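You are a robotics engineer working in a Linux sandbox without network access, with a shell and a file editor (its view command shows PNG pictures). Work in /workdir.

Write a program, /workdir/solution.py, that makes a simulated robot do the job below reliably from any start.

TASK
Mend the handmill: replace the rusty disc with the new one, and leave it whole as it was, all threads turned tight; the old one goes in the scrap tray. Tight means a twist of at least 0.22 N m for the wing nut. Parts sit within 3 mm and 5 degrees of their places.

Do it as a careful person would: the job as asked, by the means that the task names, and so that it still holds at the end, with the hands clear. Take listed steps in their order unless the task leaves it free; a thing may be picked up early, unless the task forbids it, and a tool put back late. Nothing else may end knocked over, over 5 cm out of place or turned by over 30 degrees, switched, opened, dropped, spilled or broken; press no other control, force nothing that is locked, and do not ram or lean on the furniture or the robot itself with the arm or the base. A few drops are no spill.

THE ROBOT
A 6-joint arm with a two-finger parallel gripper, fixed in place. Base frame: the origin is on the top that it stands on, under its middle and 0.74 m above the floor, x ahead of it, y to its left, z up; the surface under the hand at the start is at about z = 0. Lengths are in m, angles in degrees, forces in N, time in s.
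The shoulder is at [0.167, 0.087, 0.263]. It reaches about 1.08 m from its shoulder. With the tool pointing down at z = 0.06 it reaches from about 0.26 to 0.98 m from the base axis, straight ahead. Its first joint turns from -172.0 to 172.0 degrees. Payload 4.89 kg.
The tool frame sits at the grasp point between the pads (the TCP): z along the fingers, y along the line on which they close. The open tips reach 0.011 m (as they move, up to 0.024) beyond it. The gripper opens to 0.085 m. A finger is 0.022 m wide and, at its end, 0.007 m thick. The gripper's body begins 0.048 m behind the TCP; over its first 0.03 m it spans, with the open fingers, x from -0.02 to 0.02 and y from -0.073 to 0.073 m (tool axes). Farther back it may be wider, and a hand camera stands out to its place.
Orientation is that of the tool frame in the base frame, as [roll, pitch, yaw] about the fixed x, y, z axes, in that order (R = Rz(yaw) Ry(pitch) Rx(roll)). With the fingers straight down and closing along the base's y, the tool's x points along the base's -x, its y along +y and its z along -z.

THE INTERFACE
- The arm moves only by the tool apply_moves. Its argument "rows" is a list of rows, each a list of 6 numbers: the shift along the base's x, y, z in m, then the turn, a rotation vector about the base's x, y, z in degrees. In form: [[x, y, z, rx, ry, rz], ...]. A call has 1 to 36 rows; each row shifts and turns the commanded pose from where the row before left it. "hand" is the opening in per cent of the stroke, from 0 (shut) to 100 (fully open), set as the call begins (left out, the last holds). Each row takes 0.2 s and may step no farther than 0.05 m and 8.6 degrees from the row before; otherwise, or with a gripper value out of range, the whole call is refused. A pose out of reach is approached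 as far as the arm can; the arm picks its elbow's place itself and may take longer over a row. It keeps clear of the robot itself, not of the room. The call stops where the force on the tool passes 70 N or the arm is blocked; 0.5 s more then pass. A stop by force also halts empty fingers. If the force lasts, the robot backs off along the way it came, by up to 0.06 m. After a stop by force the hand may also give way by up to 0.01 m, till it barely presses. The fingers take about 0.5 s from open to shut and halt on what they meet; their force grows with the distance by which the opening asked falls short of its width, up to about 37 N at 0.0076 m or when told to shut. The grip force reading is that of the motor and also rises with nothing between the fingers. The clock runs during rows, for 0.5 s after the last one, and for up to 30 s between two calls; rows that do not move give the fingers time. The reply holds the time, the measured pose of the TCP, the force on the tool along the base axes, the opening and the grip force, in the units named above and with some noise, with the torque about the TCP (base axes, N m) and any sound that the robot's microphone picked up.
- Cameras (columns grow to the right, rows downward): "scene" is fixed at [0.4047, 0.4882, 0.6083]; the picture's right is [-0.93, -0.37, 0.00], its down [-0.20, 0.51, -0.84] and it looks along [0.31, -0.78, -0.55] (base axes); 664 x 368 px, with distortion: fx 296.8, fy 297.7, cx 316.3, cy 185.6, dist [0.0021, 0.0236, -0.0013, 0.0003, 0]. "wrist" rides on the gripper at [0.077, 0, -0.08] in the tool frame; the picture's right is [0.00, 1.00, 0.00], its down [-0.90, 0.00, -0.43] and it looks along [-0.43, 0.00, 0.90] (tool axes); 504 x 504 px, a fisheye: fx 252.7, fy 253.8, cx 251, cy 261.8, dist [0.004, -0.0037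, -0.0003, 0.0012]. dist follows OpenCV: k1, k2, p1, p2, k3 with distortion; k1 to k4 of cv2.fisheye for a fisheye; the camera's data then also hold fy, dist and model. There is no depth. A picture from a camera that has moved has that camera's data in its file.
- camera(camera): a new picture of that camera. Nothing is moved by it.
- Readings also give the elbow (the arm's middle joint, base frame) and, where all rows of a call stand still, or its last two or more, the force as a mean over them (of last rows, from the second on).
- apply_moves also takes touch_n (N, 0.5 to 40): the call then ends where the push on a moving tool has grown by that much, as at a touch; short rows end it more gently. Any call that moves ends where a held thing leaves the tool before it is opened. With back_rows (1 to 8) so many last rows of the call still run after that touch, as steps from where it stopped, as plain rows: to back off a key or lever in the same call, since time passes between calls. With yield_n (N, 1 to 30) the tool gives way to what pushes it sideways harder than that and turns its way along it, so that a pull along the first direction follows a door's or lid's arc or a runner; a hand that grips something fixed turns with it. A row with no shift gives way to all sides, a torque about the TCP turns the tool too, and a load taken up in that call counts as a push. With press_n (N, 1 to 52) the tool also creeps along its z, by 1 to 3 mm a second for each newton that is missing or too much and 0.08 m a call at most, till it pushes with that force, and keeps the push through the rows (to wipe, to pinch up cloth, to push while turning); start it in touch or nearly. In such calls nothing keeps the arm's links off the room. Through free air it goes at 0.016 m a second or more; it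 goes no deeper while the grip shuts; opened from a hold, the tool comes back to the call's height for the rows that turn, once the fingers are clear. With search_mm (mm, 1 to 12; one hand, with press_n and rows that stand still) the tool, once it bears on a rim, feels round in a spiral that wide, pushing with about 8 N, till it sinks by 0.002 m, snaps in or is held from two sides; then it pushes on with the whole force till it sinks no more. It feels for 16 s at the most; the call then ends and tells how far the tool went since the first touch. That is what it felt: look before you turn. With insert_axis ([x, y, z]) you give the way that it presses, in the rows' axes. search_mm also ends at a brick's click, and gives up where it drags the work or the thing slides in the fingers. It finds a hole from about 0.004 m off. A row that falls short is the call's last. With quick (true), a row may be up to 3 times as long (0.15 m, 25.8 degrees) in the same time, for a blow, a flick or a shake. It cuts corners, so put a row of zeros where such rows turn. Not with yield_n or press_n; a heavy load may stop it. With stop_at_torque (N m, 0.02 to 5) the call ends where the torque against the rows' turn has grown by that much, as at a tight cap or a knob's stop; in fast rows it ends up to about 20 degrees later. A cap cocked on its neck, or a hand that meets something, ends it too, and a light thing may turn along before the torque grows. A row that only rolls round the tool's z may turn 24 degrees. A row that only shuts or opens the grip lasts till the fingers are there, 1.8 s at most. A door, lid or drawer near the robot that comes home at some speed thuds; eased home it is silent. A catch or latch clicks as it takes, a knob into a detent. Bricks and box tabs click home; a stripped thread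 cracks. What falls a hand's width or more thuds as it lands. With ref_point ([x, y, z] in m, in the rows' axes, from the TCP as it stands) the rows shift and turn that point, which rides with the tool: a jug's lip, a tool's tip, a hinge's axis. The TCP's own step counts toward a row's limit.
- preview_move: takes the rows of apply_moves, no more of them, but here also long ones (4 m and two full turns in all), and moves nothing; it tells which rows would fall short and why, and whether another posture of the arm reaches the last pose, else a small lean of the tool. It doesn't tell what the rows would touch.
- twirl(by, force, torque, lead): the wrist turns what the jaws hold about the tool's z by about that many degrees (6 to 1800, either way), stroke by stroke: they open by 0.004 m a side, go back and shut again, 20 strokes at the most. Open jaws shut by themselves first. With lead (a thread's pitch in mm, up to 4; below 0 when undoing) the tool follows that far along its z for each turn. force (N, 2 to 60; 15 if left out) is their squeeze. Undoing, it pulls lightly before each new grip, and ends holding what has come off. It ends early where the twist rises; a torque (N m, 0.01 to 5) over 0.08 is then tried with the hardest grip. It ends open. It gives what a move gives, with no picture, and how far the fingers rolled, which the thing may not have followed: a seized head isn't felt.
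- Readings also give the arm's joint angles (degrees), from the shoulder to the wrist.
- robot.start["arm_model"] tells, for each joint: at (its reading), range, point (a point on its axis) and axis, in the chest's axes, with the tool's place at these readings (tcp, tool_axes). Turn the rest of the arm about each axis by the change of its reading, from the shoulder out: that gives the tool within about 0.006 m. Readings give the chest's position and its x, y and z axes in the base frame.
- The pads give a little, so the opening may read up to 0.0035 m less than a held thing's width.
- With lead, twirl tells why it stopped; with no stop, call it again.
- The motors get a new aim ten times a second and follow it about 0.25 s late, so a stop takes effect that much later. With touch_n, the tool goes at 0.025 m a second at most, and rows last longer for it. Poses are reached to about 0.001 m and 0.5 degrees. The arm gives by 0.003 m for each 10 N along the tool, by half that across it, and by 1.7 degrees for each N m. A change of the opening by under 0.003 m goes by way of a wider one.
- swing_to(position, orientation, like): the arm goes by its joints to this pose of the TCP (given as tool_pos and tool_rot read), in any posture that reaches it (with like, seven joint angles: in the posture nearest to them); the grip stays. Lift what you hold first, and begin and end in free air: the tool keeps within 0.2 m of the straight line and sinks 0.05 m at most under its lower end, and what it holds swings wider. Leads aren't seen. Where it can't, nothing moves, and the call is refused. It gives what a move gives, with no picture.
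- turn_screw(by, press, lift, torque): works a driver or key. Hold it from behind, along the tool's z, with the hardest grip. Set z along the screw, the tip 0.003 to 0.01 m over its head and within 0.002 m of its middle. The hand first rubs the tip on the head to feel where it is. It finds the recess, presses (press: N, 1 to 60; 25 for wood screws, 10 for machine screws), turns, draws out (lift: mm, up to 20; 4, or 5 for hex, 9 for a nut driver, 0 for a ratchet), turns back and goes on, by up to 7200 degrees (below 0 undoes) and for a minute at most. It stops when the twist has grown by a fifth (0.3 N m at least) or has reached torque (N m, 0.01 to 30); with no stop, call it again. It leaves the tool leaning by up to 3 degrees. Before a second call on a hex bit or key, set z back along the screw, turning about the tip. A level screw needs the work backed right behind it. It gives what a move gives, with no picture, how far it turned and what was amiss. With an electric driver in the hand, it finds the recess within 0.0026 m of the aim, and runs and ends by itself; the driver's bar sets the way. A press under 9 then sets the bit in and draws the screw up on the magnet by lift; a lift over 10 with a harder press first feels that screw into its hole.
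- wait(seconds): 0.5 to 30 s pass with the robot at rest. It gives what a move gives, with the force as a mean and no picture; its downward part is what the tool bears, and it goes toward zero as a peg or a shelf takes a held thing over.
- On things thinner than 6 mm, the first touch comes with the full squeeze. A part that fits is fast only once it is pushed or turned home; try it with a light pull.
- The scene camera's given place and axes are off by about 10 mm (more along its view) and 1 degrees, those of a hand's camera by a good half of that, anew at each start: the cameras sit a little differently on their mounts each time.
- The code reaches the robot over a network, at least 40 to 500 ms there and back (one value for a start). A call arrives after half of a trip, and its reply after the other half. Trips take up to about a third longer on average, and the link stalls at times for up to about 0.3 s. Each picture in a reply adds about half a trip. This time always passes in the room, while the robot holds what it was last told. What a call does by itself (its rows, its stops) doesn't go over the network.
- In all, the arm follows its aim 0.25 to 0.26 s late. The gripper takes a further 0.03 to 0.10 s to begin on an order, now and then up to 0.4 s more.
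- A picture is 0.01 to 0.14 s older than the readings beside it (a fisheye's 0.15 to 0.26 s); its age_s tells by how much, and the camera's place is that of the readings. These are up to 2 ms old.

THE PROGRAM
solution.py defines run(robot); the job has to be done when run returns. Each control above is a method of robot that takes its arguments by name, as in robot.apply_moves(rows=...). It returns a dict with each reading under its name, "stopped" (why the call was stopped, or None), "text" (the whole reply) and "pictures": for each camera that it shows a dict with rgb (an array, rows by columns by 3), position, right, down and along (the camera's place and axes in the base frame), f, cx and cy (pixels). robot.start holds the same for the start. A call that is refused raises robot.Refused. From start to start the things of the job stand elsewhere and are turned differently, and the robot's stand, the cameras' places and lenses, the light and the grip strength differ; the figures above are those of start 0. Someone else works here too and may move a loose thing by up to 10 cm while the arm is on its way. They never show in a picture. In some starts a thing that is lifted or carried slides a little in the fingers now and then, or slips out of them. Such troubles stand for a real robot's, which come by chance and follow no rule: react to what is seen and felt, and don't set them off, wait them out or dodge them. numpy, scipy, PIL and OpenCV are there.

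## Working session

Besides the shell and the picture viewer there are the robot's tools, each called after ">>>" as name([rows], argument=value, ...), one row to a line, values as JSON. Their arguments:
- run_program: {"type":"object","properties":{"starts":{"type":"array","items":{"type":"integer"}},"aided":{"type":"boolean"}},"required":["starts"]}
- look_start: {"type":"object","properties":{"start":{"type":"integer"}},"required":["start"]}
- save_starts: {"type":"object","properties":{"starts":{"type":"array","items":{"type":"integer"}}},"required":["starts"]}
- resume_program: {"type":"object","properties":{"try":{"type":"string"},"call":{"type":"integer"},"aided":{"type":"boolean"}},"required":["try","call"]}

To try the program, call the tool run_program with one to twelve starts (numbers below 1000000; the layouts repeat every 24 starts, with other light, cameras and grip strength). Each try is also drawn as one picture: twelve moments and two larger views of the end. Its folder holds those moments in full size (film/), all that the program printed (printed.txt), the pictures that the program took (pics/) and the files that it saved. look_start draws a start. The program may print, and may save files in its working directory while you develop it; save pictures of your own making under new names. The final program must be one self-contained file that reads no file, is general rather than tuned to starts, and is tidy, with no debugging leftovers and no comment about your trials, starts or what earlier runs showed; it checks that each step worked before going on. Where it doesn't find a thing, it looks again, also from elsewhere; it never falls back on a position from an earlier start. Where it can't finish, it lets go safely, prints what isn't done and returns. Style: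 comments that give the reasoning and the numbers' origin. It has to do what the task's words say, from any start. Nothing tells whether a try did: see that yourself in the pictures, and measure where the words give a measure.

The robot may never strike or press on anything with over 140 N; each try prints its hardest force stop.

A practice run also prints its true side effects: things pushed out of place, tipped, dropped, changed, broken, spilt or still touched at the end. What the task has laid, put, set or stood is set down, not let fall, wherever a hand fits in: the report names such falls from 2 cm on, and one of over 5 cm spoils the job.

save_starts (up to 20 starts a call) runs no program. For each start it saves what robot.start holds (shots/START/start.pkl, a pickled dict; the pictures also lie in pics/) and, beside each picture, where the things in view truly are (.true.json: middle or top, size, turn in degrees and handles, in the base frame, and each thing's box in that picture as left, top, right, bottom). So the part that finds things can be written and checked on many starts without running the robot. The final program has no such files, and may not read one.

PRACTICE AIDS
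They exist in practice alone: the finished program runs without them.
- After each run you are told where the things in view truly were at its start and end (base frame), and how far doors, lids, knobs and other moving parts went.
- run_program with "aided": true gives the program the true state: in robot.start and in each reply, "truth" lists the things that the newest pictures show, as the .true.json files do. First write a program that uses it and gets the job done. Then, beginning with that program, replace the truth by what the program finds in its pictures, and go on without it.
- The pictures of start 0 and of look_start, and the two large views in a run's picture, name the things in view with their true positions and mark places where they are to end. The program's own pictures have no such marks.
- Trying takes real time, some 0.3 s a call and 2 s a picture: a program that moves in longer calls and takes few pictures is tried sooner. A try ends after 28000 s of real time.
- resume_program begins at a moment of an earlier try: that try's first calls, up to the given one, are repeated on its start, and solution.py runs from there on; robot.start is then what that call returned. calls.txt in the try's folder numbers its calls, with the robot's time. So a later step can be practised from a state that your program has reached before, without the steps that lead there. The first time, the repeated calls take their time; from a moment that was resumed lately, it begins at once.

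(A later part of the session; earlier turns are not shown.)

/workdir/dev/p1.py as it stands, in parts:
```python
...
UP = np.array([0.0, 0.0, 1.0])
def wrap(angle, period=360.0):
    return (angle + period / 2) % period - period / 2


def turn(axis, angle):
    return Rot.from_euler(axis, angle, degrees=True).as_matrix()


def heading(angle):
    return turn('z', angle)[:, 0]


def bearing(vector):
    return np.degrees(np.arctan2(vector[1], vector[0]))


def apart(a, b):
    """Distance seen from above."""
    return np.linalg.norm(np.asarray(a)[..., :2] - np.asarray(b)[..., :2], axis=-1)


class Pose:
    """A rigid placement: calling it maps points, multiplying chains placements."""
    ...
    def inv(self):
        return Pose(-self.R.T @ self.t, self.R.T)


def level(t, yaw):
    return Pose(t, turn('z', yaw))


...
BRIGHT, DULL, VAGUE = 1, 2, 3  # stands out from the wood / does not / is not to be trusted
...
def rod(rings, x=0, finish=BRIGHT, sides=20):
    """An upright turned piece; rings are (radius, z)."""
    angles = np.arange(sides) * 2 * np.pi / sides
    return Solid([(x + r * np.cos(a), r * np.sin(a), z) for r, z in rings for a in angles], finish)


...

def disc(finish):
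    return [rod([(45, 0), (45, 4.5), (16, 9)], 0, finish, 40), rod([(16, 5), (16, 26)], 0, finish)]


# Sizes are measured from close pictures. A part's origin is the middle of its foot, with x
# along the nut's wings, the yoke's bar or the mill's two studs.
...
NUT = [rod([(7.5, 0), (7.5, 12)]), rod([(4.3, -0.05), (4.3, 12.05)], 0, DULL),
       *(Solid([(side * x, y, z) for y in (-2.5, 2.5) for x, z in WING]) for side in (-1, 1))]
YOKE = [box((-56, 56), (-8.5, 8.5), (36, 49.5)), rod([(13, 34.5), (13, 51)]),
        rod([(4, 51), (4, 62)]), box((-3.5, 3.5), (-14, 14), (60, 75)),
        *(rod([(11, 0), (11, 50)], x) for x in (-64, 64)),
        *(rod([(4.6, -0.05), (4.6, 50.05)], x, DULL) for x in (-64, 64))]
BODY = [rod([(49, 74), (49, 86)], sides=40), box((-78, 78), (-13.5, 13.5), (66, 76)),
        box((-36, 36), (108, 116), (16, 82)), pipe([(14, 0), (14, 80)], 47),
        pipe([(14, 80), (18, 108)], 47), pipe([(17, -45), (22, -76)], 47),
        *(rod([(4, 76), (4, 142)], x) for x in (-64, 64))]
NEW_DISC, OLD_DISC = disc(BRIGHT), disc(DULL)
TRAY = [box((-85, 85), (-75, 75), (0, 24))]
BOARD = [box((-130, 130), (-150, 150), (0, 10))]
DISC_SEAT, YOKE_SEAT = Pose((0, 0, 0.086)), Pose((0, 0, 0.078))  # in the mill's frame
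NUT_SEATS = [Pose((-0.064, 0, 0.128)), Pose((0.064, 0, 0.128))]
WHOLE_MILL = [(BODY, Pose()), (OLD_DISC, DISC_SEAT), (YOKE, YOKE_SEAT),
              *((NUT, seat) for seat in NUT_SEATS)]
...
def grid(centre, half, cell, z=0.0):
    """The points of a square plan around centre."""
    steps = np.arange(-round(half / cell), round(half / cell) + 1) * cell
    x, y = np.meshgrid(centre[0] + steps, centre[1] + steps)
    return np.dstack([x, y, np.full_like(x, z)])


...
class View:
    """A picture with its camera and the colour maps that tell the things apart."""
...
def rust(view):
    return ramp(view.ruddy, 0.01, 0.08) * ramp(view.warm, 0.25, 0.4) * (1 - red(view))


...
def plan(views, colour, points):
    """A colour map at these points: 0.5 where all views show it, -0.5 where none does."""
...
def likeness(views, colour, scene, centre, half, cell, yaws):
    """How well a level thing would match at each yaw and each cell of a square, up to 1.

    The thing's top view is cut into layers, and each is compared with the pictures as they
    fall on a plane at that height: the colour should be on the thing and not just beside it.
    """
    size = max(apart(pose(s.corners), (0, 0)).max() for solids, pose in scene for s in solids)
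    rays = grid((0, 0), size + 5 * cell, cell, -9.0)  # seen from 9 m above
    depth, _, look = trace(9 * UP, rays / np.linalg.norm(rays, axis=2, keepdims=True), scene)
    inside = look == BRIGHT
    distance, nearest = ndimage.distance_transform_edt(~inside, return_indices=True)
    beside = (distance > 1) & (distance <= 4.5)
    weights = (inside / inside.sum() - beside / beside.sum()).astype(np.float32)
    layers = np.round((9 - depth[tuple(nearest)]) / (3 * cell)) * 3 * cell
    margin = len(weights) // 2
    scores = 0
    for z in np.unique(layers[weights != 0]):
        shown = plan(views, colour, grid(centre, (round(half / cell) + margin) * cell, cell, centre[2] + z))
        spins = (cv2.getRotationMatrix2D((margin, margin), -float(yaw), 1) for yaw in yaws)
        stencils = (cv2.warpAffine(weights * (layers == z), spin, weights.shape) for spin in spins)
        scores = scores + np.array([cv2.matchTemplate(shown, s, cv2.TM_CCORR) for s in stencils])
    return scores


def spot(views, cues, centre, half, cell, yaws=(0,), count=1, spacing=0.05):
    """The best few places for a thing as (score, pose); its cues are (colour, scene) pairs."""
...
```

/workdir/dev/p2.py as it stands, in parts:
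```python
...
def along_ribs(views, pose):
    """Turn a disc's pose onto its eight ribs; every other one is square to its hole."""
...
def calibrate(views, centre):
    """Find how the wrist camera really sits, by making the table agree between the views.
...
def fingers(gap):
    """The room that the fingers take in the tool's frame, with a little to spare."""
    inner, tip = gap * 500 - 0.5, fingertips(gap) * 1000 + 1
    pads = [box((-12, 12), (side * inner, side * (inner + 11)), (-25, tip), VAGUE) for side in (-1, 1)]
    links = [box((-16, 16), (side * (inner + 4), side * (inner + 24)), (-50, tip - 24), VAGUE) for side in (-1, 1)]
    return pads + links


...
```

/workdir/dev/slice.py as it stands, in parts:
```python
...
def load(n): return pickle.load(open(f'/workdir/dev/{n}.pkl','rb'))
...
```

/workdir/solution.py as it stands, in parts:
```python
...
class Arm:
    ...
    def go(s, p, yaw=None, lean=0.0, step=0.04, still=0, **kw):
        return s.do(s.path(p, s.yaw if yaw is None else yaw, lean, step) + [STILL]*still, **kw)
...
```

View /tmp/a.png

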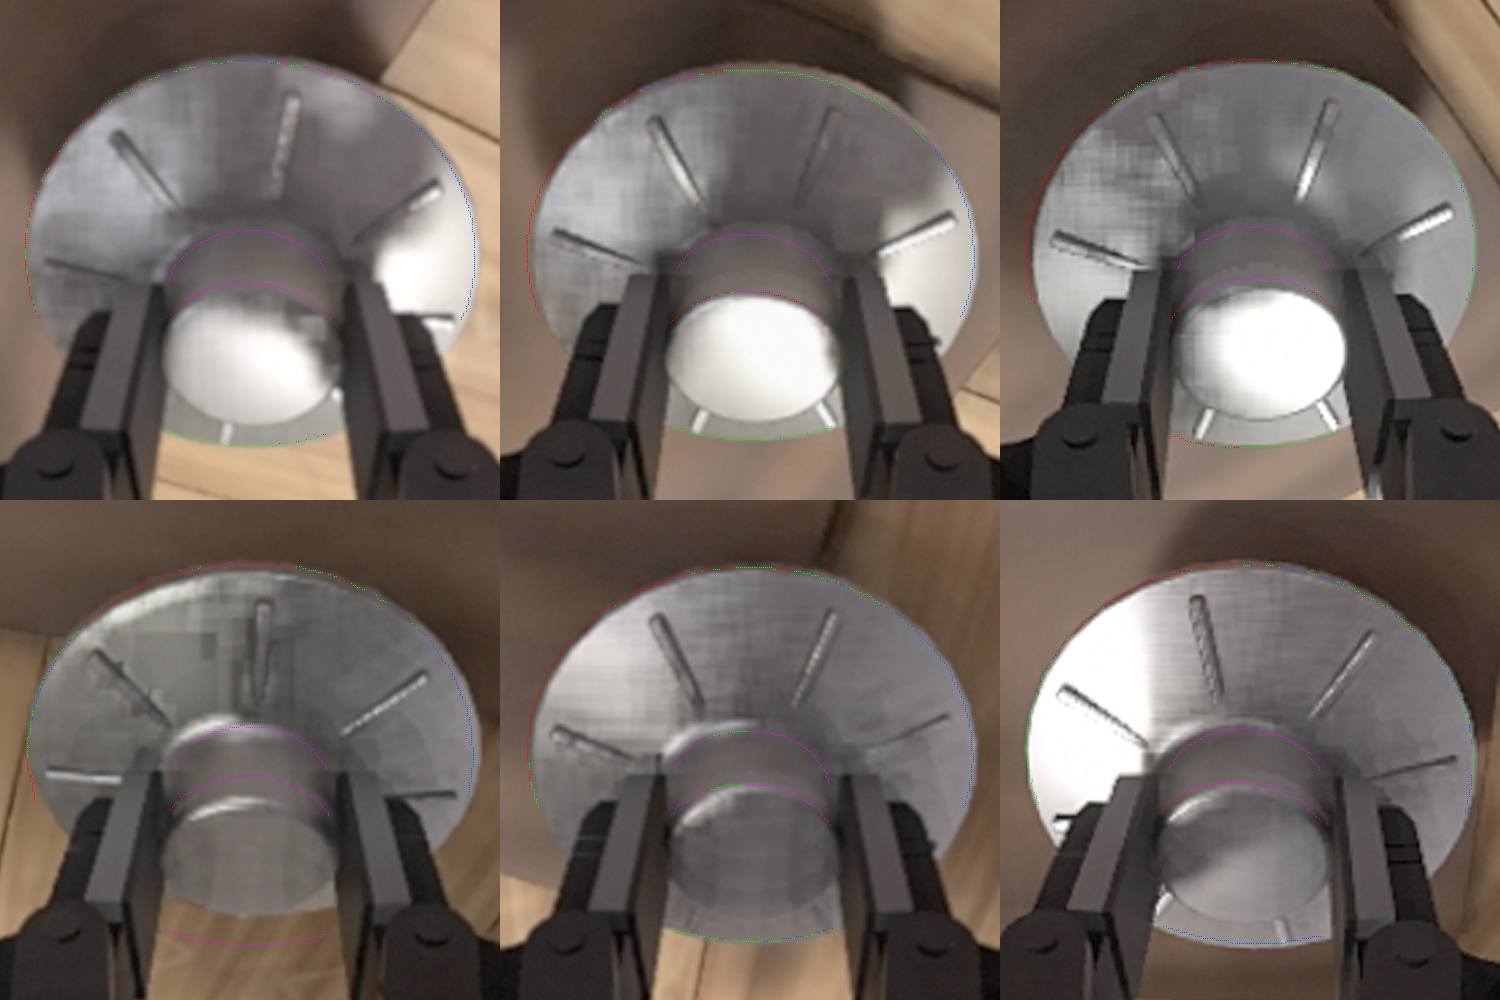

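```bash
cd /workdir/dev; python3 - <<'E'
s=open('p1.py').read()
s=s.replace('''def disc(finish):
    return [rod([(45, 0), (45, 4.5), (16, 9)], 0, finish, 40), rod([(16, 5), (16, 26)], 0, finish)]


''','')
s=s.replace("NEW_DISC, OLD_DISC = disc(BRIGHT), disc(DULL)\n","""PLATE, HUB = [(45, 0), (45, 4.5), (16, 9)], [(16, 5), (16, 26)]
DISC = [rod(PLATE, sides=40), rod(HUB, 0, VAGUE)]
DULL_DISC = [rod(PLATE, 0, DULL, 40), rod(HUB, 0, DULL)]
""").replace("(OLD_DISC, DISC_SEAT)","(DULL_DISC, DISC_SEAT)")
s=s.replace("inside = look == BRIGHT\n","inside = (look == BRIGHT) | (look == VAGUE)\n")
open('p1.py','w').write(s)
E
cat > p3.py <<'E'


# ---------------------------------------------------------------- the arm

class Stuck(Exception):
    """The job cannot go on."""


class Slipped(Exception):
    """The held part has left the fingers."""


STILL = [0.0] * 6
DOWN = np.diag([1.0, -1.0, -1.0])
WRIST_OFFSET = 0.1333  # the wrist runs this far beside the plane of the first joint
ROLL_LIMIT = 170       # the last joint ends at 175
NEAR = 0.28            # nearer to the first joint's axis, the camera can meet the shoulder


def pointing_down(point, yaw):
    """The tool with its fingers straight down and its camera on the side of yaw."""
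    return Pose(point, turn('z', yaw) @ DOWN)


def raised(pose, dz):
    return Pose(pose.t + dz * UP, pose.R)


def row(a, b):
    return [*(b.t - a.t), *Rot.from_matrix(b.R @ a.R.T).as_rotvec(degrees=True)]


def roll_rows(angle, step):
    """Rows that roll the downward tool clockwise, which is the way to tighten."""
    count = int(np.ceil(abs(angle) / step))
    return [[0, 0, 0, 0, 0, -angle / count]] * count if count else []


class Arm:
    def __init__(self, robot):
        self.robot = robot
        self.axis = np.array(robot.start['arm_model']['point'][0][:2])
        self.width = None  # of what the fingers hold
        self.read(robot.start)

    def read(self, reply):
        self.reply = reply
        self.tool = Pose(reply['tool_pos'], turn('xyz', reply['tool_rot']))
        self.gap = reply['finger_gap']
        self.force = np.array(reply.get('mean force', reply['force']))
        self.twist = reply['wrist_torque'][2]

    def swing(self, point):
        """The first joint's angle with the tool straight over a point."""
        return bearing(point[:2] - self.axis) - np.degrees(np.arcsin(min(1, WRIST_OFFSET / apart(point, self.axis))))

    def roll(self, pose):
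        """The last joint's angle at a pose of the tool."""
        return wrap(self.swing(pose.t) + 180 - pose.yaw)

    def rolled(self, point, roll):
        return pointing_down(point, self.swing(point) + 180 - roll)

    def path(self, *poses, step=0.04, angle=8.0):
        """Rows through the poses that go round the base and never wind the wrist past its end."""
        rows, here = [], self.tool
        for a, b in zip((self.tool,) + poses, poses):
            spin = self.swing(b.t) - self.swing(a.t) - self.roll(b) + self.roll(a)
            ends = np.array([[apart(p.t, self.axis), bearing(p.t[:2] - self.axis), p.t[2], yaw,
                              *Rot.from_matrix(pointing_down(p.t, p.yaw).R.T @ p.R).as_rotvec()]
                             for p, yaw in ((a, a.yaw), (b, a.yaw + spin))])
            change = ends[1] - ends[0]
            length = np.linalg.norm(change[:3] * [1, np.radians(ends[:, 0].max()), 1])
            count = int(max(length / step, np.hypot(spin, np.degrees(np.linalg.norm(change[4:]))) / angle)) + 1
            for r, side, z, yaw, *lean in np.linspace(*ends, count + 1)[1:]:
                there = pointing_down(np.r_[self.axis, z] + r * heading(side), yaw)
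                there = there * Pose(R=Rot.from_rotvec(lean).as_matrix())
                rows.append(row(here, there))
                here = there
        return rows

    def route(self, goal, height):
        """Waypoints up to a height, across and down; the wrist rolls well away from the shoulder."""
        ends = [raised(p, max(0, height - p.t[2])) for p in (self.tool, goal)]
        wide = []
        for p in ends:
            out = heading(bearing(p.t[:2] - self.axis)) * (NEAR - apart(p.t, self.axis))
            if apart(p.t, self.axis) < NEAR and self.roll(self.tool) * self.roll(goal) < 1600:
                wide.append(Pose(p.t + out, p.R))
        return [ends[0], *wide, ends[1], goal]

    def reaches(self, goal):
        rows = self.path(*self.route(goal, goal.t[2] + 0.05), step=0.3, angle=50)
        return 'would fall short' not in self.robot.preview_move(rows=np.array(rows).tolist())

    def do(self, rows, **options):
        """Run rows. Returns why they were stopped, if they were."""
        for first in range(0, len(rows), 36):
            self.read(self.robot.apply_moves(rows=np.array(rows[first:first + 36], float).tolist(), **options))
            if self.width and self.gap < self.width - 0.0045:
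                self.width = None
                raise Slipped
            if self.reply['stopped']:
                return self.reply['stopped']
        return None

    def travel(self, goal, height, **options):
        for _ in range(3):
            stopped = self.do(self.path(*self.route(goal, height)) + [STILL], **options)
            if np.linalg.norm(self.tool.t - goal.t) < 0.01 and not stopped:
                return
        raise Stuck('the arm cannot get to where it has to go')

    def settle(self, goal):
        """Take out what is left after a long move, down to the play of the joints."""
        for _ in range(3):
            miss = np.array(row(self.tool, goal))
            if np.linalg.norm(miss[:3]) < 0.00025 and np.linalg.norm(miss[3:]) < 0.15:
                break
            self.do(self.path(goal) + [STILL])

    def shift(self, vector, step=0.02, still=0, **options):
        count = int(np.linalg.norm(vector) / step) + 1
        return self.do([[*(np.array(vector) / count), 0, 0, 0]] * count + [STILL] * still, **options)

    def feel_down(self, distance, force=3, step=0.004):
        """Go down till the tool touches; tells whether it did."""
        return bool(self.shift(-distance * UP, step, touch_n=force))

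    def weigh(self):
        self.do([STILL] * 3)
        return self.force

    def open(self, gap):
        self.width = None
        self.do([STILL], hand=min(100, gap / 0.00085))

    def grip(self, width, squeeze=0.01):
        """Close on something of a known width; tells whether it is there."""
        self.do([STILL] * 3, hand=max(0, width - squeeze) / 0.00085)
        self.width = width if abs(self.gap - width) < 0.003 else None
        return bool(self.width)
E
cat > p4.py <<'E'


# ---------------------------------------------------------------- the job

TRIES = 5
TRAVEL = 0.25       # a held yoke then clears the studs, and the camera the leaflet
PITCH = 0.00125     # M8
TIGHT = 0.36        # N m: the 0.22 asked for, with room for the noise of the reading
NUT_FREE = 0.136    # height of a nut's foot where its thread begins


class Part:
    """A loose part: how it looks, how it is held and where it was last seen."""

    def __init__(self, name, solids, colour, cell, width, hold, period):
        self.name, self.solids, self.colour, self.cell = name, solids, colour, cell
        self.width = width    # between the fingers, which close along the part's x
        self.hold = hold      # of the tool point over its foot: the tips just clear what is below
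        self.period = period  # the turn after which it looks the same
        self.pose = None
        self.seat = None      # its place in the mill's frame while it is on the mill

    def grips(self):
        """The tool poses, in the part's frame, in which it can be held."""
        return [pointing_down(self.hold * UP, 90 + yaw) for yaw in range(0, 360, self.period)]


class Job:
    def __init__(self, robot):
        self.robot, self.arm = robot, Arm(robot)
        self.fix = np.zeros(6)
        self.mill = self.tray = None
        self.nuts = [Part('wing nut', NUT, steel, 0.0012, 0.042, 0.0255, 180) for _ in NUT_SEATS]
        self.yoke = Part('yoke', YOKE, steel, 0.002, 0.008, 0.085, 180)
        self.old = Part('rusty disc', DISC, rust, 0.002, 0.032, 0.034, 45)
        self.new = Part('new disc', DISC, steel, 0.002, 0.032, 0.034, 45)
        self.parts = [self.new, self.old, self.yoke, *self.nuts]
        for part, seat in zip(self.parts[1:], [DISC_SEAT, YOKE_SEAT, *NUT_SEATS]):
            part.seat = seat
        self.held = None  # the held part's pose in the tool's frame

    # ---- looking

    def picture(self):
        view = View(self.robot.camera(camera='wrist')['pictures']['wrist'], self.fix)
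        view.hand = [(fingers(self.arm.gap), self.arm.tool)]
        return view

    def look_from(self, pose, height=TRAVEL):
        self.arm.travel(pose, height)
        return self.picture()

    def look_round(self, centre, height, rolls=(-130, -45, 45, 130)):
        """Pictures to all sides from over a place."""
        point = np.r_[centre[:2], height]
        point += heading(bearing(point[:2] - self.arm.axis)) * max(0, NEAR + 0.02 - apart(point, self.arm.axis))
        rolls = sorted(rolls, reverse=bool(self.arm.roll(self.arm.tool) > 0))
        return [self.look_from(self.arm.rolled(point, roll), height) for roll in rolls]

    def look_at(self, target, height):
        """Two pictures from either side of a target, with the camera over it and room for the hand."""
        options = []
        for roll in (-150, -120, -90, -60, 60, 90, 120, 150):
            above = self.arm.rolled(np.r_[target[:2], height], roll)
            pair = [above * Pose((-0.06, side, 0)) for side in (-0.04, 0.04)]
            options.append((max(self.awkward(pose) for pose in pair), pair))
        pair = min(options, key=lambda option: option[0])[1]
        near = apart(self.arm.tool.t, target) < 0.12 and abs(wrap(pair[0].yaw - self.arm.tool.yaw)) < 45
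        return [self.look_from(pair[0], height if near else TRAVEL), self.look_from(pair[1], height)]

    def awkward(self, pose):
        """A cost for a tool pose: too near something tall, the shoulder or the wrist's end."""
        hand = pose([(0.11, 0, 0), (0, -0.075, 0), (0, 0.075, 0), (-0.05, 0, 0)])
        cramped = np.maximum(0.05 - self.room(hand), 0).sum() if pose.t[2] < 0.22 else 0
        if pose.t[2] < 0.12:
            cramped += np.maximum(0.14 - apart(hand, self.mill.t), 0).sum()
        cramped += max(0.23 - apart(pose.t, self.arm.axis), 0) + max(0.19 - apart(hand[0], self.arm.axis), 0)
        roll = self.arm.roll(pose)
        return cramped + (abs(roll) > ROLL_LIMIT) + abs(roll - self.arm.roll(self.arm.tool)) * 2e-5

    def room(self, points):
        """The distance from points to the nearest tall thing other than the mill."""
        index = (np.atleast_2d(points)[:, 1::-1] - self.map[0, 0, 1::-1]) / 0.005
        return ndimage.map_coordinates(self.clearance, index.T, order=1)

    def assembly(self, without=None):
        """The mill with what is on it now, in its own frame."""
        return [(BODY, Pose())] + [(DULL_DISC if part is self.old else part.solids, part.seat)
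                                   for part in self.parts if part.seat and part is not without]

    def surroundings(self, part):
        """What may hide a part or stand behind it."""
        loose = [(p.solids, p.pose) for p in self.parts if p.pose and not p.seat and p not in (part, self.old)]
        return loose + [(solids, self.mill * seat) for solids, seat in self.assembly(part)]

    def find_mill(self):
        """The mill is steel around a patch of rust. Any one picture may show it, to about 3 cm."""
        cues = [(steel, WHOLE_MILL), (rust, [(DISC, DISC_SEAT)])]
        views = [View(picture) for picture in self.robot.start['pictures'].values()]
        for centre in (self.arm.tool.t, (0.42, 0), (0.35, 0.25), (0.35, -0.25), None):
            found = [spot([view], cues, (0.35, 0, 0), 0.6, 0.006, range(0, 360, 10))[0] for view in views]
            score, pose = max(found, key=lambda pair: pair[0])
            if score > 0.32:  # the mill scores about 0.5, anything else in the room 0.25 at most
                return pose
            if centre is not None:
                views = self.look_round(centre, 0.38)
        raise Stuck('the mill is nowhere to be seen')

    def survey(self):
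        """Calibrate the wrist camera and find the mill, the new disc, the tray and free places."""
        self.arm.travel(raised(self.arm.tool, max(0, 0.33 - self.arm.tool.t[2])), 0, hand=100)
        centre = self.find_mill().t
        views = self.look_round(centre, 0.33)
        cues = [(steel, WHOLE_MILL), (rust, [(DISC, DISC_SEAT)])]
        self.mill = spot(views, cues, centre, 0.15, 0.004, range(0, 360, 6))[0][1]
        # Views from other places and heights pin down what rolling alone leaves open.
        for x, height, rolls in ((0.12, 0.3, (-100, 100)), (-0.2, 0.27, (-120, 0, 120))):
            views += self.look_round(self.mill((x, -0.03, 0)), height, rolls)
        self.fix, support = calibrate(views, self.mill.t)
        if support < 60:
            raise Stuck('the table shows too little grain to calibrate the camera')
        self.map_table(views)
        self.tray = spot(views, [(red, [(TRAY, Pose())])], self.mill.t, 0.6, 0.005, range(0, 180, 10))[0][1]
        self.new.pose = spot(views, [(steel, [(DISC, Pose())])], self.mill.t + 0.005 * UP, 0.6, 0.004)[0][1]

    def map_table(self, views):
        """Map the level places, on the parts board and the bare table, and what stands tall."""
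        self.map = grid(self.mill.t, 0.7, 0.005)
        bare = ndimage.binary_closing(plan(views, table_wood, self.map) > 0.1, iterations=3)
        score, board = spot(views, [(board_wood, [(BOARD, Pose())])], self.mill((-0.4, 0, 0)),
                            0.3, 0.006, range(0, 180, 4))[0]
        on_board = (abs(board.inv()(self.map)[..., :2]) < (0.125, 0.145)).all(2) & (score > 0.55)
        self.floor = 0.01 * on_board
        self.flat = 0.005 * np.maximum(*map(ndimage.distance_transform_edt, (bare & ~on_board, on_board)))
        # Walls, leaflet and the robot's foot are grey and wide; what wasn't seen counts as tall.
        grey = (plan(views, steel, self.map) >= 0) & (apart(self.map, self.mill.t) > 0.14)
        self.clearance = 0.005 * ndimage.distance_transform_edt(~ndimage.binary_opening(grey, np.ones((21, 21))))

    def locate_mill(self):
        for height in (0.22, 0.26, 0.3):
            views = self.look_at(self.mill.t, height)
            parts = self.assembly()
            score, start = spot(views, [(steel, parts)], self.mill.t, 0.13, 0.003, self.mill.yaw + np.arange(-45, 46, 3))[0]
            if apart(start.t, self.mill.t) < 0.005 and abs(wrap(start.yaw - self.mill.yaw)) < 4:
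                start = self.mill
            pose, share = fit(views, parts, start, (5, 5, 0, 0, 0, 3))
            moved = apart(pose.t, self.mill.t)
            self.mill = pose if share > 0.4 else self.mill
            if share > 0.4 and moved < 0.03:
                return views
        raise Stuck('the mill cannot be made out')

    def make_out(self, part, views, start, others):
        """Refine a guess at a loose part. Rust shows no sharp outline, so it is matched by area."""
        if part is self.old:
            found = [spot(views, [(rust, [(DISC, Pose())])], np.r_[start.t[:2], start.t[2] + dz], 0.01, 0.001)[0]
                     for dz in (-0.005, 0, 0.005)]
            score, pose = max(found, key=lambda pair: pair[0])
            return pose, score
        lean = 8 if part is self.new else 2
        pose, share = fit(views, [(part.solids, Pose())], start, (4, 4, 6, lean, lean, 6), others)
        return (along_ribs(views, pose) if part is self.new else pose), share

    def locate(self, part):
        """Find a loose part: where it was, else nearby, else by looking round from higher up."""
        cues, yaws = [(part.colour, [(part.solids, Pose())])], range(0, 180, 6) if part.period == 180 else (0,)
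        leads = [part.pose]
        for attempt in range(3 * TRIES):
            if not leads:
                views = self.look_round(part.pose.t if attempt < TRIES else self.mill.t, 0.3)
                found = spot(views, cues, np.r_[self.arm.tool.t[:2], 0.005], 0.45, 1.5 * part.cell, yaws, 8)
                leads = [pose for _, pose in found if self.unclaimed(part, pose)][:3]
                continue
            lead = leads.pop(0)
            views = self.look_at(lead.t, 0.2 if apart(lead.t, self.mill.t) < 0.24 else 0.11 + part.hold / 2)
            others = self.surroundings(part)
            for score, guess in spot(views, cues, lead.t, 0.13, part.cell, yaws, 3):
                if score < 0.3 or not self.unclaimed(part, guess):
                    continue
                pose, share = self.make_out(part, views, guess, others)
                if share > 0.55 and apart(pose.t, lead.t) < 0.03:
                    part.pose = pose
                    return
                if share > 0.55:
                    leads.insert(0, pose)
                    break
        raise Stuck(f'the {part.name} cannot be found')

    def unclaimed(self, part, pose):
        """Whether a find is within reach and not one of the other parts."""
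        others = [p.pose.t for p in self.parts if p.pose and not p.seat and p is not part]
        return 0.2 < apart(pose.t, self.arm.axis) < 0.9 and all(apart(pose.t, t) > 0.03 for t in others)

    # ---- picking up and setting down

    def best(self, poses):
        """The least awkward of some tool poses that the arm can reach."""
        for pose in sorted(poses, key=self.awkward):
            if abs(self.arm.roll(pose)) < ROLL_LIMIT + 3 and self.arm.reaches(pose):
                return pose
        raise Stuck('a part is out of reach')

    def take(self, part, pose):
        """Close the fingers on a part at pose; tells whether they have it."""
        arm = self.arm
        goal = self.best([pose * grip for grip in part.grips()])
        above = raised(goal, 0.03)
        height = TRAVEL if apart(pose.t, self.mill.t) < 0.24 or abs(wrap(goal.yaw - arm.tool.yaw)) > 45 else 0.13
        arm.travel(above, height, hand=(part.width + 0.018) / 0.00085)
        arm.settle(above)
        if arm.feel_down(0.03, 5, 0.005) or not arm.grip(part.width):
            arm.open(part.width + 0.018)
            arm.shift(0.06 * UP)
            return False
        self.hold(part, pose.R)
        return True

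    def hold(self, part, R):
        """Note how a part that was just gripped sits: the fingers centre it and square it."""
        tool = self.arm.tool
        yaw = wrap(Pose(R=R).yaw - tool.yaw - 90, part.period) if part.period == 45 else 0
        self.held = pointing_down(part.hold * UP, -90 - yaw).inv()
        part.seat = None

    def pick_up(self, part):
        for _ in range(TRIES):
            self.locate(part)
            if self.take(part, part.pose):
                return self.arm.shift(0.04 * UP, 0.01)
        raise Stuck(f'the {part.name} cannot be gripped')

    def check_grip(self, part):
        """See how the part sits in the fingers now; tells whether that is as it was gripped."""
        if part is self.old:
            return True
        view, tool = self.picture(), self.arm.tool
        tries = [fit([view], [(part.solids, Pose())], raised(tool * self.held, -drop), (2, 0.3, 4, 0.5, 4, 0.3),
                     self.surroundings(part), tool.R, (8, 4, 2)) for drop in (0, 0.005, 0.01)]
        pose, share = max(tries, key=lambda pair: pair[1])
        change = (tool * self.held).inv() * pose
        self.change = change, share
        return np.linalg.norm(change.t) < 0.003 and change.tilt < 4

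    def free_place(self, part):
        """A level place for a part, clear of the others and of all that is tall, best on the board."""
        size = {self.yoke: 0.085, self.new: 0.055}.get(part, 0.035)
        reach, to_mill = apart(self.map, self.arm.axis), apart(self.map, self.mill.t)
        lacks = [3 * (size + 0.01 - self.flat), 0.14 - self.clearance, 0.21 + size - to_mill, 0.31 - reach, reach - 0.72]
        for other in self.parts:
            if other.pose and not other.seat and other is not part:
                lacks.append(size + {self.yoke: 0.15, self.new: 0.1}.get(other, 0.08) - apart(self.map, other.pose.t))
        cost = np.maximum(lacks, 0).sum(0) + 0.02 * to_mill - 0.3 * self.floor
        y, x = np.unravel_index(cost.argmin(), cost.shape)
        return self.map[y, x] + self.floor[y, x] * UP

    def set_down(self, part, place):
        """Lower the held part till it rests, then let go."""
        arm = self.arm
        goal = self.best([arm.rolled(place + part.hold * UP, roll) for roll in range(-150, 151, 30)])
        arm.travel(raised(goal, 0.022), TRAVEL if part is self.yoke else 0.205)
        if not arm.feel_down(0.04):
            raise Stuck(f'nothing bears the {part.name}')
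        part.pose = level(np.r_[arm.tool.t[:2], place[2]], (arm.tool * self.held).yaw)
        arm.open(part.width + 0.016)
        arm.shift(0.05 * UP)

    # ---- the wing nuts

    def roll_range(self, point):
        """The widest range of rolls open at a point, and how much higher the hand must stay there."""
        arm = self.arm
        if apart(point, arm.axis) > NEAR:
            return -ROLL_LIMIT, ROLL_LIMIT, 0
        for rise in np.arange(0, 0.013, 0.002):
            rolls = np.arange(-ROLL_LIMIT, ROLL_LIMIT + 1, 10)
            labels, count = ndimage.label([arm.reaches(arm.rolled(point + rise * UP, roll)) for roll in rolls])
            spans = [rolls[labels == k + 1] for k in range(count)]
            if spans and np.ptp(widest := max(spans, key=len)) >= 110:
                return widest[0] + 3, widest[-1] - 3, rise
        raise Stuck('the hand cannot turn over a wing nut')

    def regrip(self, centre, wings, span, way):
        """Grip the nut on its stud afresh, as far back as can be for turning that way (1 tightens).

        wings is its yaw. Where the wrist has less than half a turn, tips and flats take turns.
        Returns the angle through which it can then be turned.
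        """
        arm = self.arm
        period = 180 if span[1] - span[0] >= 190 else 90
        back, end = span[:2][::way]
        on_tips = arm.roll(pointing_down(centre, wings + 90))
        roll = back + way * ((way * (on_tips - back) + 2) % period - 2)
        width = 0.042 if abs(wrap(roll - on_tips, 180)) < 45 else 0.005
        goal = arm.rolled(centre + (0.013 * UP if width < 0.01 else 0), roll)
        if apart(arm.tool.t, centre) > 0.005:
            arm.travel(raised(goal, 0.03), TRAVEL, hand=0.058 / 0.00085)
            arm.settle(raised(goal, 0.03))
            if arm.feel_down(0.03, 5, 0.005):
                return 0
        else:
            arm.open(0.056)
            shift = [*(goal.t - arm.tool.t), 0, 0, 0]
            arm.do([shift] + roll_rows(roll - arm.roll(arm.tool), 23))
        if not arm.grip(width, 0.008):
            return 0
        return min(period, way * (end - roll))

    def nut_on(self, index, height):
        """The nut on a stud as the camera sees it, or None; height is a guess at its foot's."""
        nut = self.nuts[index]
        stud = np.r_[self.mill(NUT_SEATS[index].t)[:2], height]
        views, others = self.look_at(stud, 0.225), self.surroundings(nut)
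        tries = [fit(views, [(NUT, Pose())], level(stud, self.mill.yaw + yaw), (1.5, 1.5, 2, 0, 0, 12), others, reaches=(6, 3, 2))
                 for yaw in range(0, 180, 20)]
        pose, share = max(tries, key=lambda pair: pair[1])
        self.shares = [round(s, 2) for _, s in tries]
        return pose if share > 0.5 else None

    def unscrew(self, index):
        """Turn a nut off its stud and lift it clear; tells whether the hand has it."""
        arm, nut = self.arm, self.nuts[index]
        pose = self.nut_on(index, nut.seat.t[2])
        if pose is None:
            return False
        centre, wings = np.r_[self.mill(nut.seat.t)[:2], nut.seat.t[2] + nut.hold], pose.yaw
        span = self.roll_range(centre)
        centre[2] += span[2]
        empty = arm.weigh()
        for turned in range(0, 3600, 180):
            stroke = self.regrip(centre, wings, span, -1)
            if not stroke:
                return False
            before = arm.tool.yaw
            # A pull of 2 mm loads the arm by some 5 N as long as the thread holds.
            arm.do(roll_rows(-stroke, 23) + [[0, 0, 0.0025, 0, 0, 0]] + [STILL] * 3)
            wings += wrap(arm.tool.yaw - before, 360)
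            pull = arm.force - empty
            if pull[2] > -1.5:
                arm.shift(0.002 * UP, still=3)
                if arm.force[2] - empty[2] > -1.5:
                    self.hold(nut, arm.tool.R)
                    arm.shift(0.025 * UP, 0.005)
                    return True
            centre[:2] = arm.tool.t[:2] + 0.0001 * pull[:2]
            centre[2] += PITCH * stroke / 360
        raise Stuck('a wing nut does not come off')

    def screw_on(self, index):
        arm, nut = self.arm, self.nuts[index]
        centre = np.r_[self.mill(NUT_SEATS[index].t)[:2], NUT_SEATS[index].t[2] + nut.hold]
        span = self.roll_range(centre)
        goal = arm.rolled(np.r_[centre[:2], NUT_FREE + nut.hold], span[0])
        arm.travel(raised(goal, 0.022), 0.205)
        self.check_grip(nut)
        arm.settle(raised(goal, 0.012))
        empty = arm.weigh()
        arm.feel_down(0.018, 3, 0.002)
        if arm.tool.t[2] > goal.t[2] + 0.003:
            arm.do([STILL] * 3, press_n=8, search_mm=3)
        arm.do(roll_rows(span[1] - span[0], 15), press_n=5, stop_at_torque=0.15)
        arm.weigh()
        arm.shift(0.004 * UP, still=3)
        nut.seat = NUT_SEATS[index]
        wings = arm.tool.yaw + 90
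        centre[:2] = arm.tool.t[:2]
        centre[2] += span[2] + 0.006
        for turned in range(0, 3600, 180):
            stroke = self.regrip(centre, wings, span, 1)
            before = arm.tool.yaw
            stopped = arm.do(roll_rows(stroke, 23 if turned < 1300 else 6) + [STILL] * 2, stop_at_torque=0.1)
            wings += wrap(arm.tool.yaw - before)
            centre[:2] = arm.tool.t[:2] + 0.0001 * (arm.force - empty)[:2]
            centre[2] = max(centre[2] - PITCH * stroke / 360, NUT_SEATS[index].t[2] + nut.hold + span[2])
            if stopped:
                for _ in range(30):
                    arm.do(roll_rows(2, 2) + [STILL])
                    if arm.twist > TIGHT:
                        break
                break
        nut.seat = level(NUT_SEATS[index].t, arm.tool.yaw + 90 - self.mill.yaw)
        arm.open(0.056)
        arm.shift(0.05 * UP)

    # ---- yoke and discs

    def lift_off(self, part):
        self.locate_mill()
        if self.take(part, self.mill * part.seat):
            self.arm.shift((0.075 if part is self.yoke else 0.05) * UP, 0.008)

    def seat_part(self, part, seat, clear):
        arm = self.arm
        goals = [self.mill * seat * level((0, 0, 0), yaw) * self.held.inv() for yaw in range(0, 360, part.period)]
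        goal = self.best(goals)
        arm.travel(raised(goal, clear + 0.014), TRAVEL)
        self.check_grip(part)
        for attempt in range(3):
            arm.settle(raised(goal, clear + 0.004))
            arm.weigh()
            arm.feel_down(clear + 0.012, 4, 0.003)
            arm.weigh()
            if arm.tool.t[2] < goal.t[2] + 0.004:
                break
            if part is self.new and attempt == 0:
                arm.shift(0.005 * UP)
                goal = min([g for g in goals if abs(abs(wrap(g.yaw - goal.yaw)) - 45) < 5], key=self.awkward)
                continue
            arm.do([STILL] * 3, press_n=8, search_mm=3)
            arm.feel_down(clear, 4, 0.003)
            break
        part.seat = seat
        arm.open(part.width + 0.016)
        arm.shift(0.06 * UP)

    def mend(self):
        self.survey()
        for index, nut in enumerate(self.nuts):
            self.locate_mill()
            self.unscrew(index)
            self.check_grip(nut)
            self.set_down(nut, self.free_place(nut))
        self.lift_off(self.yoke)
        self.check_grip(self.yoke)
        self.set_down(self.yoke, self.free_place(self.yoke))
        self.lift_off(self.old)
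        self.set_down(self.old, self.tray.t + 0.004 * UP)
        self.locate_mill()
        self.pick_up(self.new)
        self.seat_part(self.new, DISC_SEAT, 0.018)
        self.locate_mill()
        self.pick_up(self.yoke)
        self.seat_part(self.yoke, YOKE_SEAT, 0.066)
        for index, nut in enumerate(self.nuts):
            self.locate_mill()
            self.pick_up(nut)
            self.screw_on(index)
        self.locate_mill()


def run(robot):
    job = Job(robot)
    try:
        job.mend()
    except Stuck as reason:
        print('Not done:', reason)
E
cat > dbg.py <<'E'


# ================= development harness =================
import pickle as _pk, sys as _sys, traceback as _tb, time as _time
np.set_printoptions(suppress=True, precision=1, linewidth=200)
_LOG = open('log.txt', 'w'); _PICS = []; _S = {'truth': None, 't': 0, 'n': 0, 'job': None}
def _log(*a): print(*a, file=_LOG, flush=True)
def _P(p): return 'None' if p is None else f'<{p.t[0]*1e3:.1f} {p.t[1]*1e3:.1f} {p.t[2]*1e3:.1f} y{p.yaw:.1f} t{p.tilt:.1f}>'
def _stack():
    return '.'.join(f.name for f in _tb.extract_stack()[:-2] if f.name in _NAMES and f.name not in ('mend', 'do', 'look_from'))[-48:]
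class _Proxy:
    def __init__(s, r): s.r = r; s.start = r.start; s.Refused = r.Refused
    def preview_move(s, **k): _S['n'] += 1; return s.r.preview_move(**k)
    def camera(s, **k):
        _S['n'] += 1; o = s.r.camera(**k); p = dict(o['pictures'][k['camera']]); j = _S['job']
        T = o.get('truth'); _S['truth'] = T['things'] if isinstance(T, dict) else T
        p.update(tool=(j.arm.tool.t, j.arm.tool.R), gap=j.arm.gap, truth=_S['truth'], tag=_stack(), fix=j.fix, time=_S['t'])
        p['rgb'] = cv2.imencode('.png', p['rgb'])[1]; _PICS.append(p); return o
    def apply_moves(s, **k):
        _S['n'] += 1; o = s.r.apply_moves(**k); _S['t'] = o['time']; rows = np.array(k['rows'])
        extra = [l for l in o['text'].split('\n') if not l.startswith(('time', 'tool_', 'force', 'mean force', 'wrist_', 'finger_', 'gripper_', 'joint', 'elbow', 'chest'))]
        extra = ' '.join(extra).replace("the force on the tool changed by as much as was asked; the commanded pose now lies on the row's line, as far along as the tool got", 'TOUCH')
        opt = ' '.join(f'{a[:5]}={v:.3g}' for a, v in k.items() if a != 'rows' and np.isscalar(v))
        f = o.get('mean force', o['force'])
        _log(f"  #{_S['n']} {o['time']:.0f}s {_stack()} n{len(rows)} dz{rows[:,2].sum()*1e3:.1f} rz{rows[:,5].sum():.0f} {opt} -> {np.array(o['tool_pos'])*1e3} j{o['joint angles'][-1]:.1f} F{np.array(f)} T{o['wrist_torque']} g{o['finger_gap']*1e3:.1f}/{o['gripper_force']:.0f} {extra[:260]}")
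        return o
def _err(name, pose, period=360):
    c = [t for t in _S['truth'] or [] if name in t['name'] and 'centre' in t]
    if not c or pose is None: return ''
    h = {'wing nut': .012, 'yoke': .039}.get(name, .013); q = pose((0, 0, h)); t = min(c, key=lambda t: np.linalg.norm(q - t['centre']))
    return f"err {(q - t['centre'])*1e3} yaw {wrap(pose.yaw - t['yaw'], period):.1f} truetilt {t['tilt']}"
def _after(name, job, a, r):
    if name == 'locate_mill':
        c = [t for t in _S['truth'] or [] if 'body' in t['name']]
        return _P(job.mill) + (f" err {(job.mill((0,.0095,.07)) - c[0]['centre'])*1e3} {wrap(job.mill.yaw - c[0]['yaw']):.1f}" if c else '')
    if name == 'locate': return f'{a[0].name} {_P(a[0].pose)} {_err(a[0].name, a[0].pose, a[0].period)}'
    if name == 'nut_on': return f'{_P(r)} {_err("wing nut", r, 180)} {getattr(job, "shares", "")}'
    if name == 'check_grip': return f'{a[0].name} {r} ' + (f'{_P(job.change[0])} {job.change[1]:.2f} ' if hasattr(job, 'change') else '') + 'held:' + _err(a[0].name, job.arm.tool * job.held, a[0].period)
    if name == 'survey': return f'fix {job.fix*1e3} tray {_P(job.tray)} new {_P(job.new.pose)}'
    if name == 'free_place': return f'{r*1e3}'
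    if name == 'make_out': return f'{_P(r[0])} {r[1]:.2f}'
    return f'{getattr(a[0], "name", a[0] if np.isscalar(a[0]) else "") if a else ""} {_P(r) if isinstance(r, Pose) else r if np.isscalar(r) or isinstance(r, tuple) else ""}'
_NAMES = {n for c in (Job, Arm) for n in vars(c) if not n.startswith('_')}
def _wrap(name):
    f = getattr(Job, name)
    def g(job, *a, **k):
        try: r = f(job, *a, **k)
        except (Slipped, Stuck) as e: _log(f"{_S['t']:.0f}s {name} RAISED {type(e).__name__} {e}"); raise
        _log(f"{_S['t']:.0f}s {name}: {_after(name, job, a, r)}"); return r
    setattr(Job, name, g)
for _n in [n for n in vars(Job) if n in _NAMES and n not in ('picture', 'look_from', 'look_round', 'look_at', 'awkward', 'room', 'assembly', 'surroundings', 'unclaimed', 'best', 'hold', 'regrip', 'mend')]: _wrap(_n)
_init = Job.__init__
def _init2(job, robot): _init(job, robot); _S['job'] = job
Job.__init__ = _init2
_fit = fit
def fit(views, parts, *a, **k):
    r = _fit(views, parts, *a, **k)
    if len(parts) > 1 or parts[0][0] is BODY: _log(f'    fit {_P(r[0])} {r[1]:.2f}')
    return r
_run = run
def run(robot):
    try: _run(_Proxy(robot))
    except Exception: print(_tb.format_exc()[-900:])
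    finally:
        j = _S['job']; print('t', _S['t'], 'calls', _S['n'])
        _pk.dump(_PICS, open('pics.pkl', 'wb')); _pk.dump({k: v for k, v in vars(j).items() if isinstance(v, np.ndarray)}, open('maps.pkl', 'wb'))
E
cat > mk.sh <<'E'
cd /workdir/dev; cat p1.py p2.py p3.py p4.py > sol.py
if [ "$1" = final ]; then cp sol.py ../solution.py; else cat sol.py dbg.py > ../solution.py; fi
python3 -m pyflakes sol.py 2>/dev/null; python3 -c "import ast;ast.parse(open('/workdir/solution.py').read())"
E
sh mk.sh; python3 --version; python3 -c "
import pickle; s=pickle.load(open('/workdir/shots/3/start.pkl','rb')); print(s.keys(), s['arm_model']['point'][0], s['pictures']['scene'].keys())"
```

```text
Python 3.13.15
dict_keys(['stopped', 'text', 'time', 'tool_pos', 'tool_rot', 'force', 'wrist_torque', 'finger_gap', 'gripper_force', 'joint angles', 'elbow', 'chest position', 'chest axes', 'pictures', 'arm_model']) [0.06, 0.0, 0.0] dict_keys(['position', 'right', 'down', 'along', 'f', 'cx', 'cy', 'fy', 'dist', 'model', 'age_s', 'rgb'])
```

>>> run_program(starts=[1,3,6,10], aided=true)

```text
start 1: the program ran to its end; ended at 383 s after 213 calls; force stops 0; side effects: none; picture: runs/013_start1/film.png
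truly, at the start (base frame, m): handmill body middle [0.446, -0.07, 0.07], turned -76.0 degrees; new disc middle [0.297, 0.171, 0.023], turned 9.0 degrees; mill yoke middle [0.436, -0.072, 0.117], turned -76.0 degrees; wing nut middle [0.421, -0.01, 0.14], turned -76.0 degrees; wing nut middle [0.451, -0.134, 0.14], turned -76.0 degrees; rusty disc middle [0.436, -0.072, 0.099], turned -76.0 degrees; scrap tray top [0.624, -0.293, 0.004], turned -63.0 degrees; scrap tray middle [0.624, -0.293, 0.014], turned -63.0 degrees
truly, at the end (base frame, m): handmill body middle [0.445, -0.069, 0.07], turned -76.0 degrees; new disc middle [0.299, 0.171, 0.023], turned 9.0 degrees; mill yoke middle [0.504, -0.442, 0.039], turned -117.0 degrees; wing nut middle [0.453, 0.172, 0.012], turned 125.0 degrees; wing nut middle [0.399, -0.312, 0.012], turned 90.0 degrees; rusty disc middle [0.617, -0.288, 0.017], turned -96.0 degrees; scrap tray top [0.624, -0.293, 0.004], turned -63.0 degrees; mill parts board middle [0.197, 0.248, 0.005], turned -52.0 degrees
Traceback (most recent call last):
  File "solution.py", line 1083, in run
    try: _run(_Proxy(robot))
         ~~~~^^^^^^^^^^^^^^^
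  File "solution.py", line 1019, in run
    job.mend()
    ~~~~~~~~^^
  File "solution.py", line 1005, in mend
    self.seat_part(self.new, DISC_SEAT, 0.018)
    ~~~~~~~~~~~~~~^^^^^^^^^^^^^^^^^^^^^^^^^^^^
  File "solution.py", line 1068, in g
    try: r = f(job, *a, **k)
             ~^^^^^^^^^^^^^^
  File "solution.py", line 971, in seat_part
    arm.travel(raised(goal, clear + 0.014), TRAVEL)
    ~~~~~~~~~~^^^^^^^^^^^^^^^^^^^^^^^^^^^^^^^^^^^^^
  File "solution.py", line 543, in travel
    stopped = self.do(self.path(*self.route(goal, height)) + [STILL], **options)
  File "solution.py", line 536, in do
    raise Slipped
<run_path>.Slipped

t 382.6 calls 213

start 3: the program ran to its end; ended at 32 s after 16 calls; force stops 0; side effects: none; picture: runs/013_start3/film.png
truly, at the start (base frame, m): handmill body middle [0.275, -0.312, 0.07], turned -92.0 degrees; new disc middle [0.403, -0.05, 0.023], turned -170.0 degrees; mill yoke middle [0.265, -0.312, 0.117], turned -92.0 degrees; wing nut middle [0.268, -0.248, 0.14], turned -92.0 degrees; wing nut middle [0.262, -0.376, 0.14], turned -92.0 degrees; rusty disc middle [0.265, -0.312, 0.099], turned -92.0 degrees; scrap tray top [0.219, -0.594, 0.004], turned -61.0 degrees; scrap tray middle [0.219, -0.594, 0.014], turned -61.0 degrees
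truly, at the end (base frame, m): handmill body middle [0.275, -0.312, 0.07], turned -92.0 degrees; new disc middle [0.403, -0.05, 0.023], turned -170.0 degrees; mill yoke middle [0.265, -0.312, 0.117], turned -92.0 degrees; wing nut middle [0.268, -0.248, 0.14], turned -92.0 degrees; wing nut middle [0.262, -0.376, 0.14], turned -92.0 degrees; rusty disc middle [0.265, -0.312, 0.099], turned -92.0 degrees; scrap tray top [0.219, -0.594, 0.004], turned -61.0 degrees; mill parts board middle [0.294, -0.02, 0.005], turned -83.0 degrees
Not done: the arm cannot get to where it has to go
t 32.0 calls 16

start 6: the program ran to its end; ended at 475 s after 241 calls; force stops 0; side effects: cm worn is still touched; picture: runs/013_start6/film.png
truly, at the start (base frame, m): handmill body middle [0.307, 0.162, 0.07], turned -127.0 degrees; new disc middle [0.37, 0.434, 0.023], turned 79.0 degrees; mill yoke middle [0.299, 0.168, 0.117], turned -127.0 degrees; wing nut middle [0.338, 0.219, 0.14], turned -127.0 degrees; wing nut middle [0.261, 0.116, 0.14], turned -127.0 degrees; rusty disc middle [0.299, 0.168, 0.099], turned -127.0 degrees; scrap tray top [0.283, -0.161, 0.004], turned -99.0 degrees; mill parts board middle [0.229, 0.496, 0.005], turned -97.0 degrees
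truly, at the end (base frame, m): handmill body middle [0.306, 0.161, 0.07], turned -127.0 degrees; new disc middle [0.37, 0.434, 0.023], turned 79.0 degrees; mill yoke middle [0.545, 0.33, 0.039], turned -129.0 degrees; wing nut middle [0.235, 0.42, 0.022], turned 83.0 degrees; rusty disc middle [0.299, 0.168, 0.15], turned -127.0 degrees; scrap tray top [0.283, -0.161, 0.004], turned -99.0 degrees; scrap tray middle [0.283, -0.161, 0.014], turned -99.0 degrees; mill parts board middle [0.229, 0.496, 0.005], turned -97.0 degrees; mill leaflet middle [0.578, -0.105, 0.133], turned -91.0 degrees
Not done: a part is out of reach
t 469.3 calls 241

start 10: the program ran to its end; ended at 368 s after 197 calls; force stops 0; side effects: none; picture: runs/013_start10/film.png
truly, at the start (base frame, m): handmill body middle [0.371, -0.292, 0.07], turned -158.0 degrees; new disc middle [0.669, -0.317, 0.023], turned 24.0 degrees; mill yoke middle [0.367, -0.283, 0.117], turned -158.0 degrees; wing nut middle [0.426, -0.26, 0.14], turned -158.0 degrees; wing nut middle [0.307, -0.307, 0.14], turned -158.0 degrees; rusty disc middle [0.367, -0.283, 0.099], turned -158.0 degrees; scrap tray top [0.116, -0.284, 0.004], turned -165.0 degrees
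truly, at the end (base frame, m): handmill body middle [0.37, -0.292, 0.07], turned -159.0 degrees; new disc middle [0.669, -0.317, 0.023], turned 24.0 degrees; mill yoke middle [0.469, -0.007, 0.039], turned -110.0 degrees; wing nut middle [0.621, -0.192, 0.022], turned 30.0 degrees; wing nut middle [0.737, -0.199, 0.022], turned 34.0 degrees; rusty disc middle [0.366, -0.282, 0.099], turned -159.0 degrees; scrap tray top [0.116, -0.284, 0.004], turned -165.0 degrees; scrap tray middle [0.116, -0.284, 0.014], turned -165.0 degrees; mill leaflet middle [0.088, -0.579, 0.133], turned 180.0 degrees
Traceback (most recent call last):
  File "solution.py", line 1083, in run
    try: _run(_Proxy(robot))
         ~~~~^^^^^^^^^^^^^^^
  File "solution.py", line 1019, in run
    job.mend()
    ~~~~~~~~^^
  File "solution.py", line 1002, in mend
    self.set_down(self.old, self.tray.t + 0.004 * UP)
    ~~~~~~~~~~~~~^^^^^^^^^^^^^^^^^^^^^^^^^^^^^^^^^^^^
  File "solution.py", line 1068, in g
    try: r = f(job, *a, **k)
             ~^^^^^^^^^^^^^^
  File "solution.py", line 836, in set_down
    arm.travel(raised(goal, 0.022), TRAVEL if part is self.yoke else 0.205)
    ~~~~~~~~~~^^^^^^^^^^^^^^^^^^^^^^^^^^^^^^^^^^^^^^^^^^^^^^^^^^^^^^^^^^^^^
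  File "solution.py", line 543, in travel
    stopped = self.do(self.path(*self.route(goal, height)) + [STILL], **options)
  File "solution.py", line 536, in do
    raise Slipped
<run_path>.Slipped

t 368.3 calls 197
```

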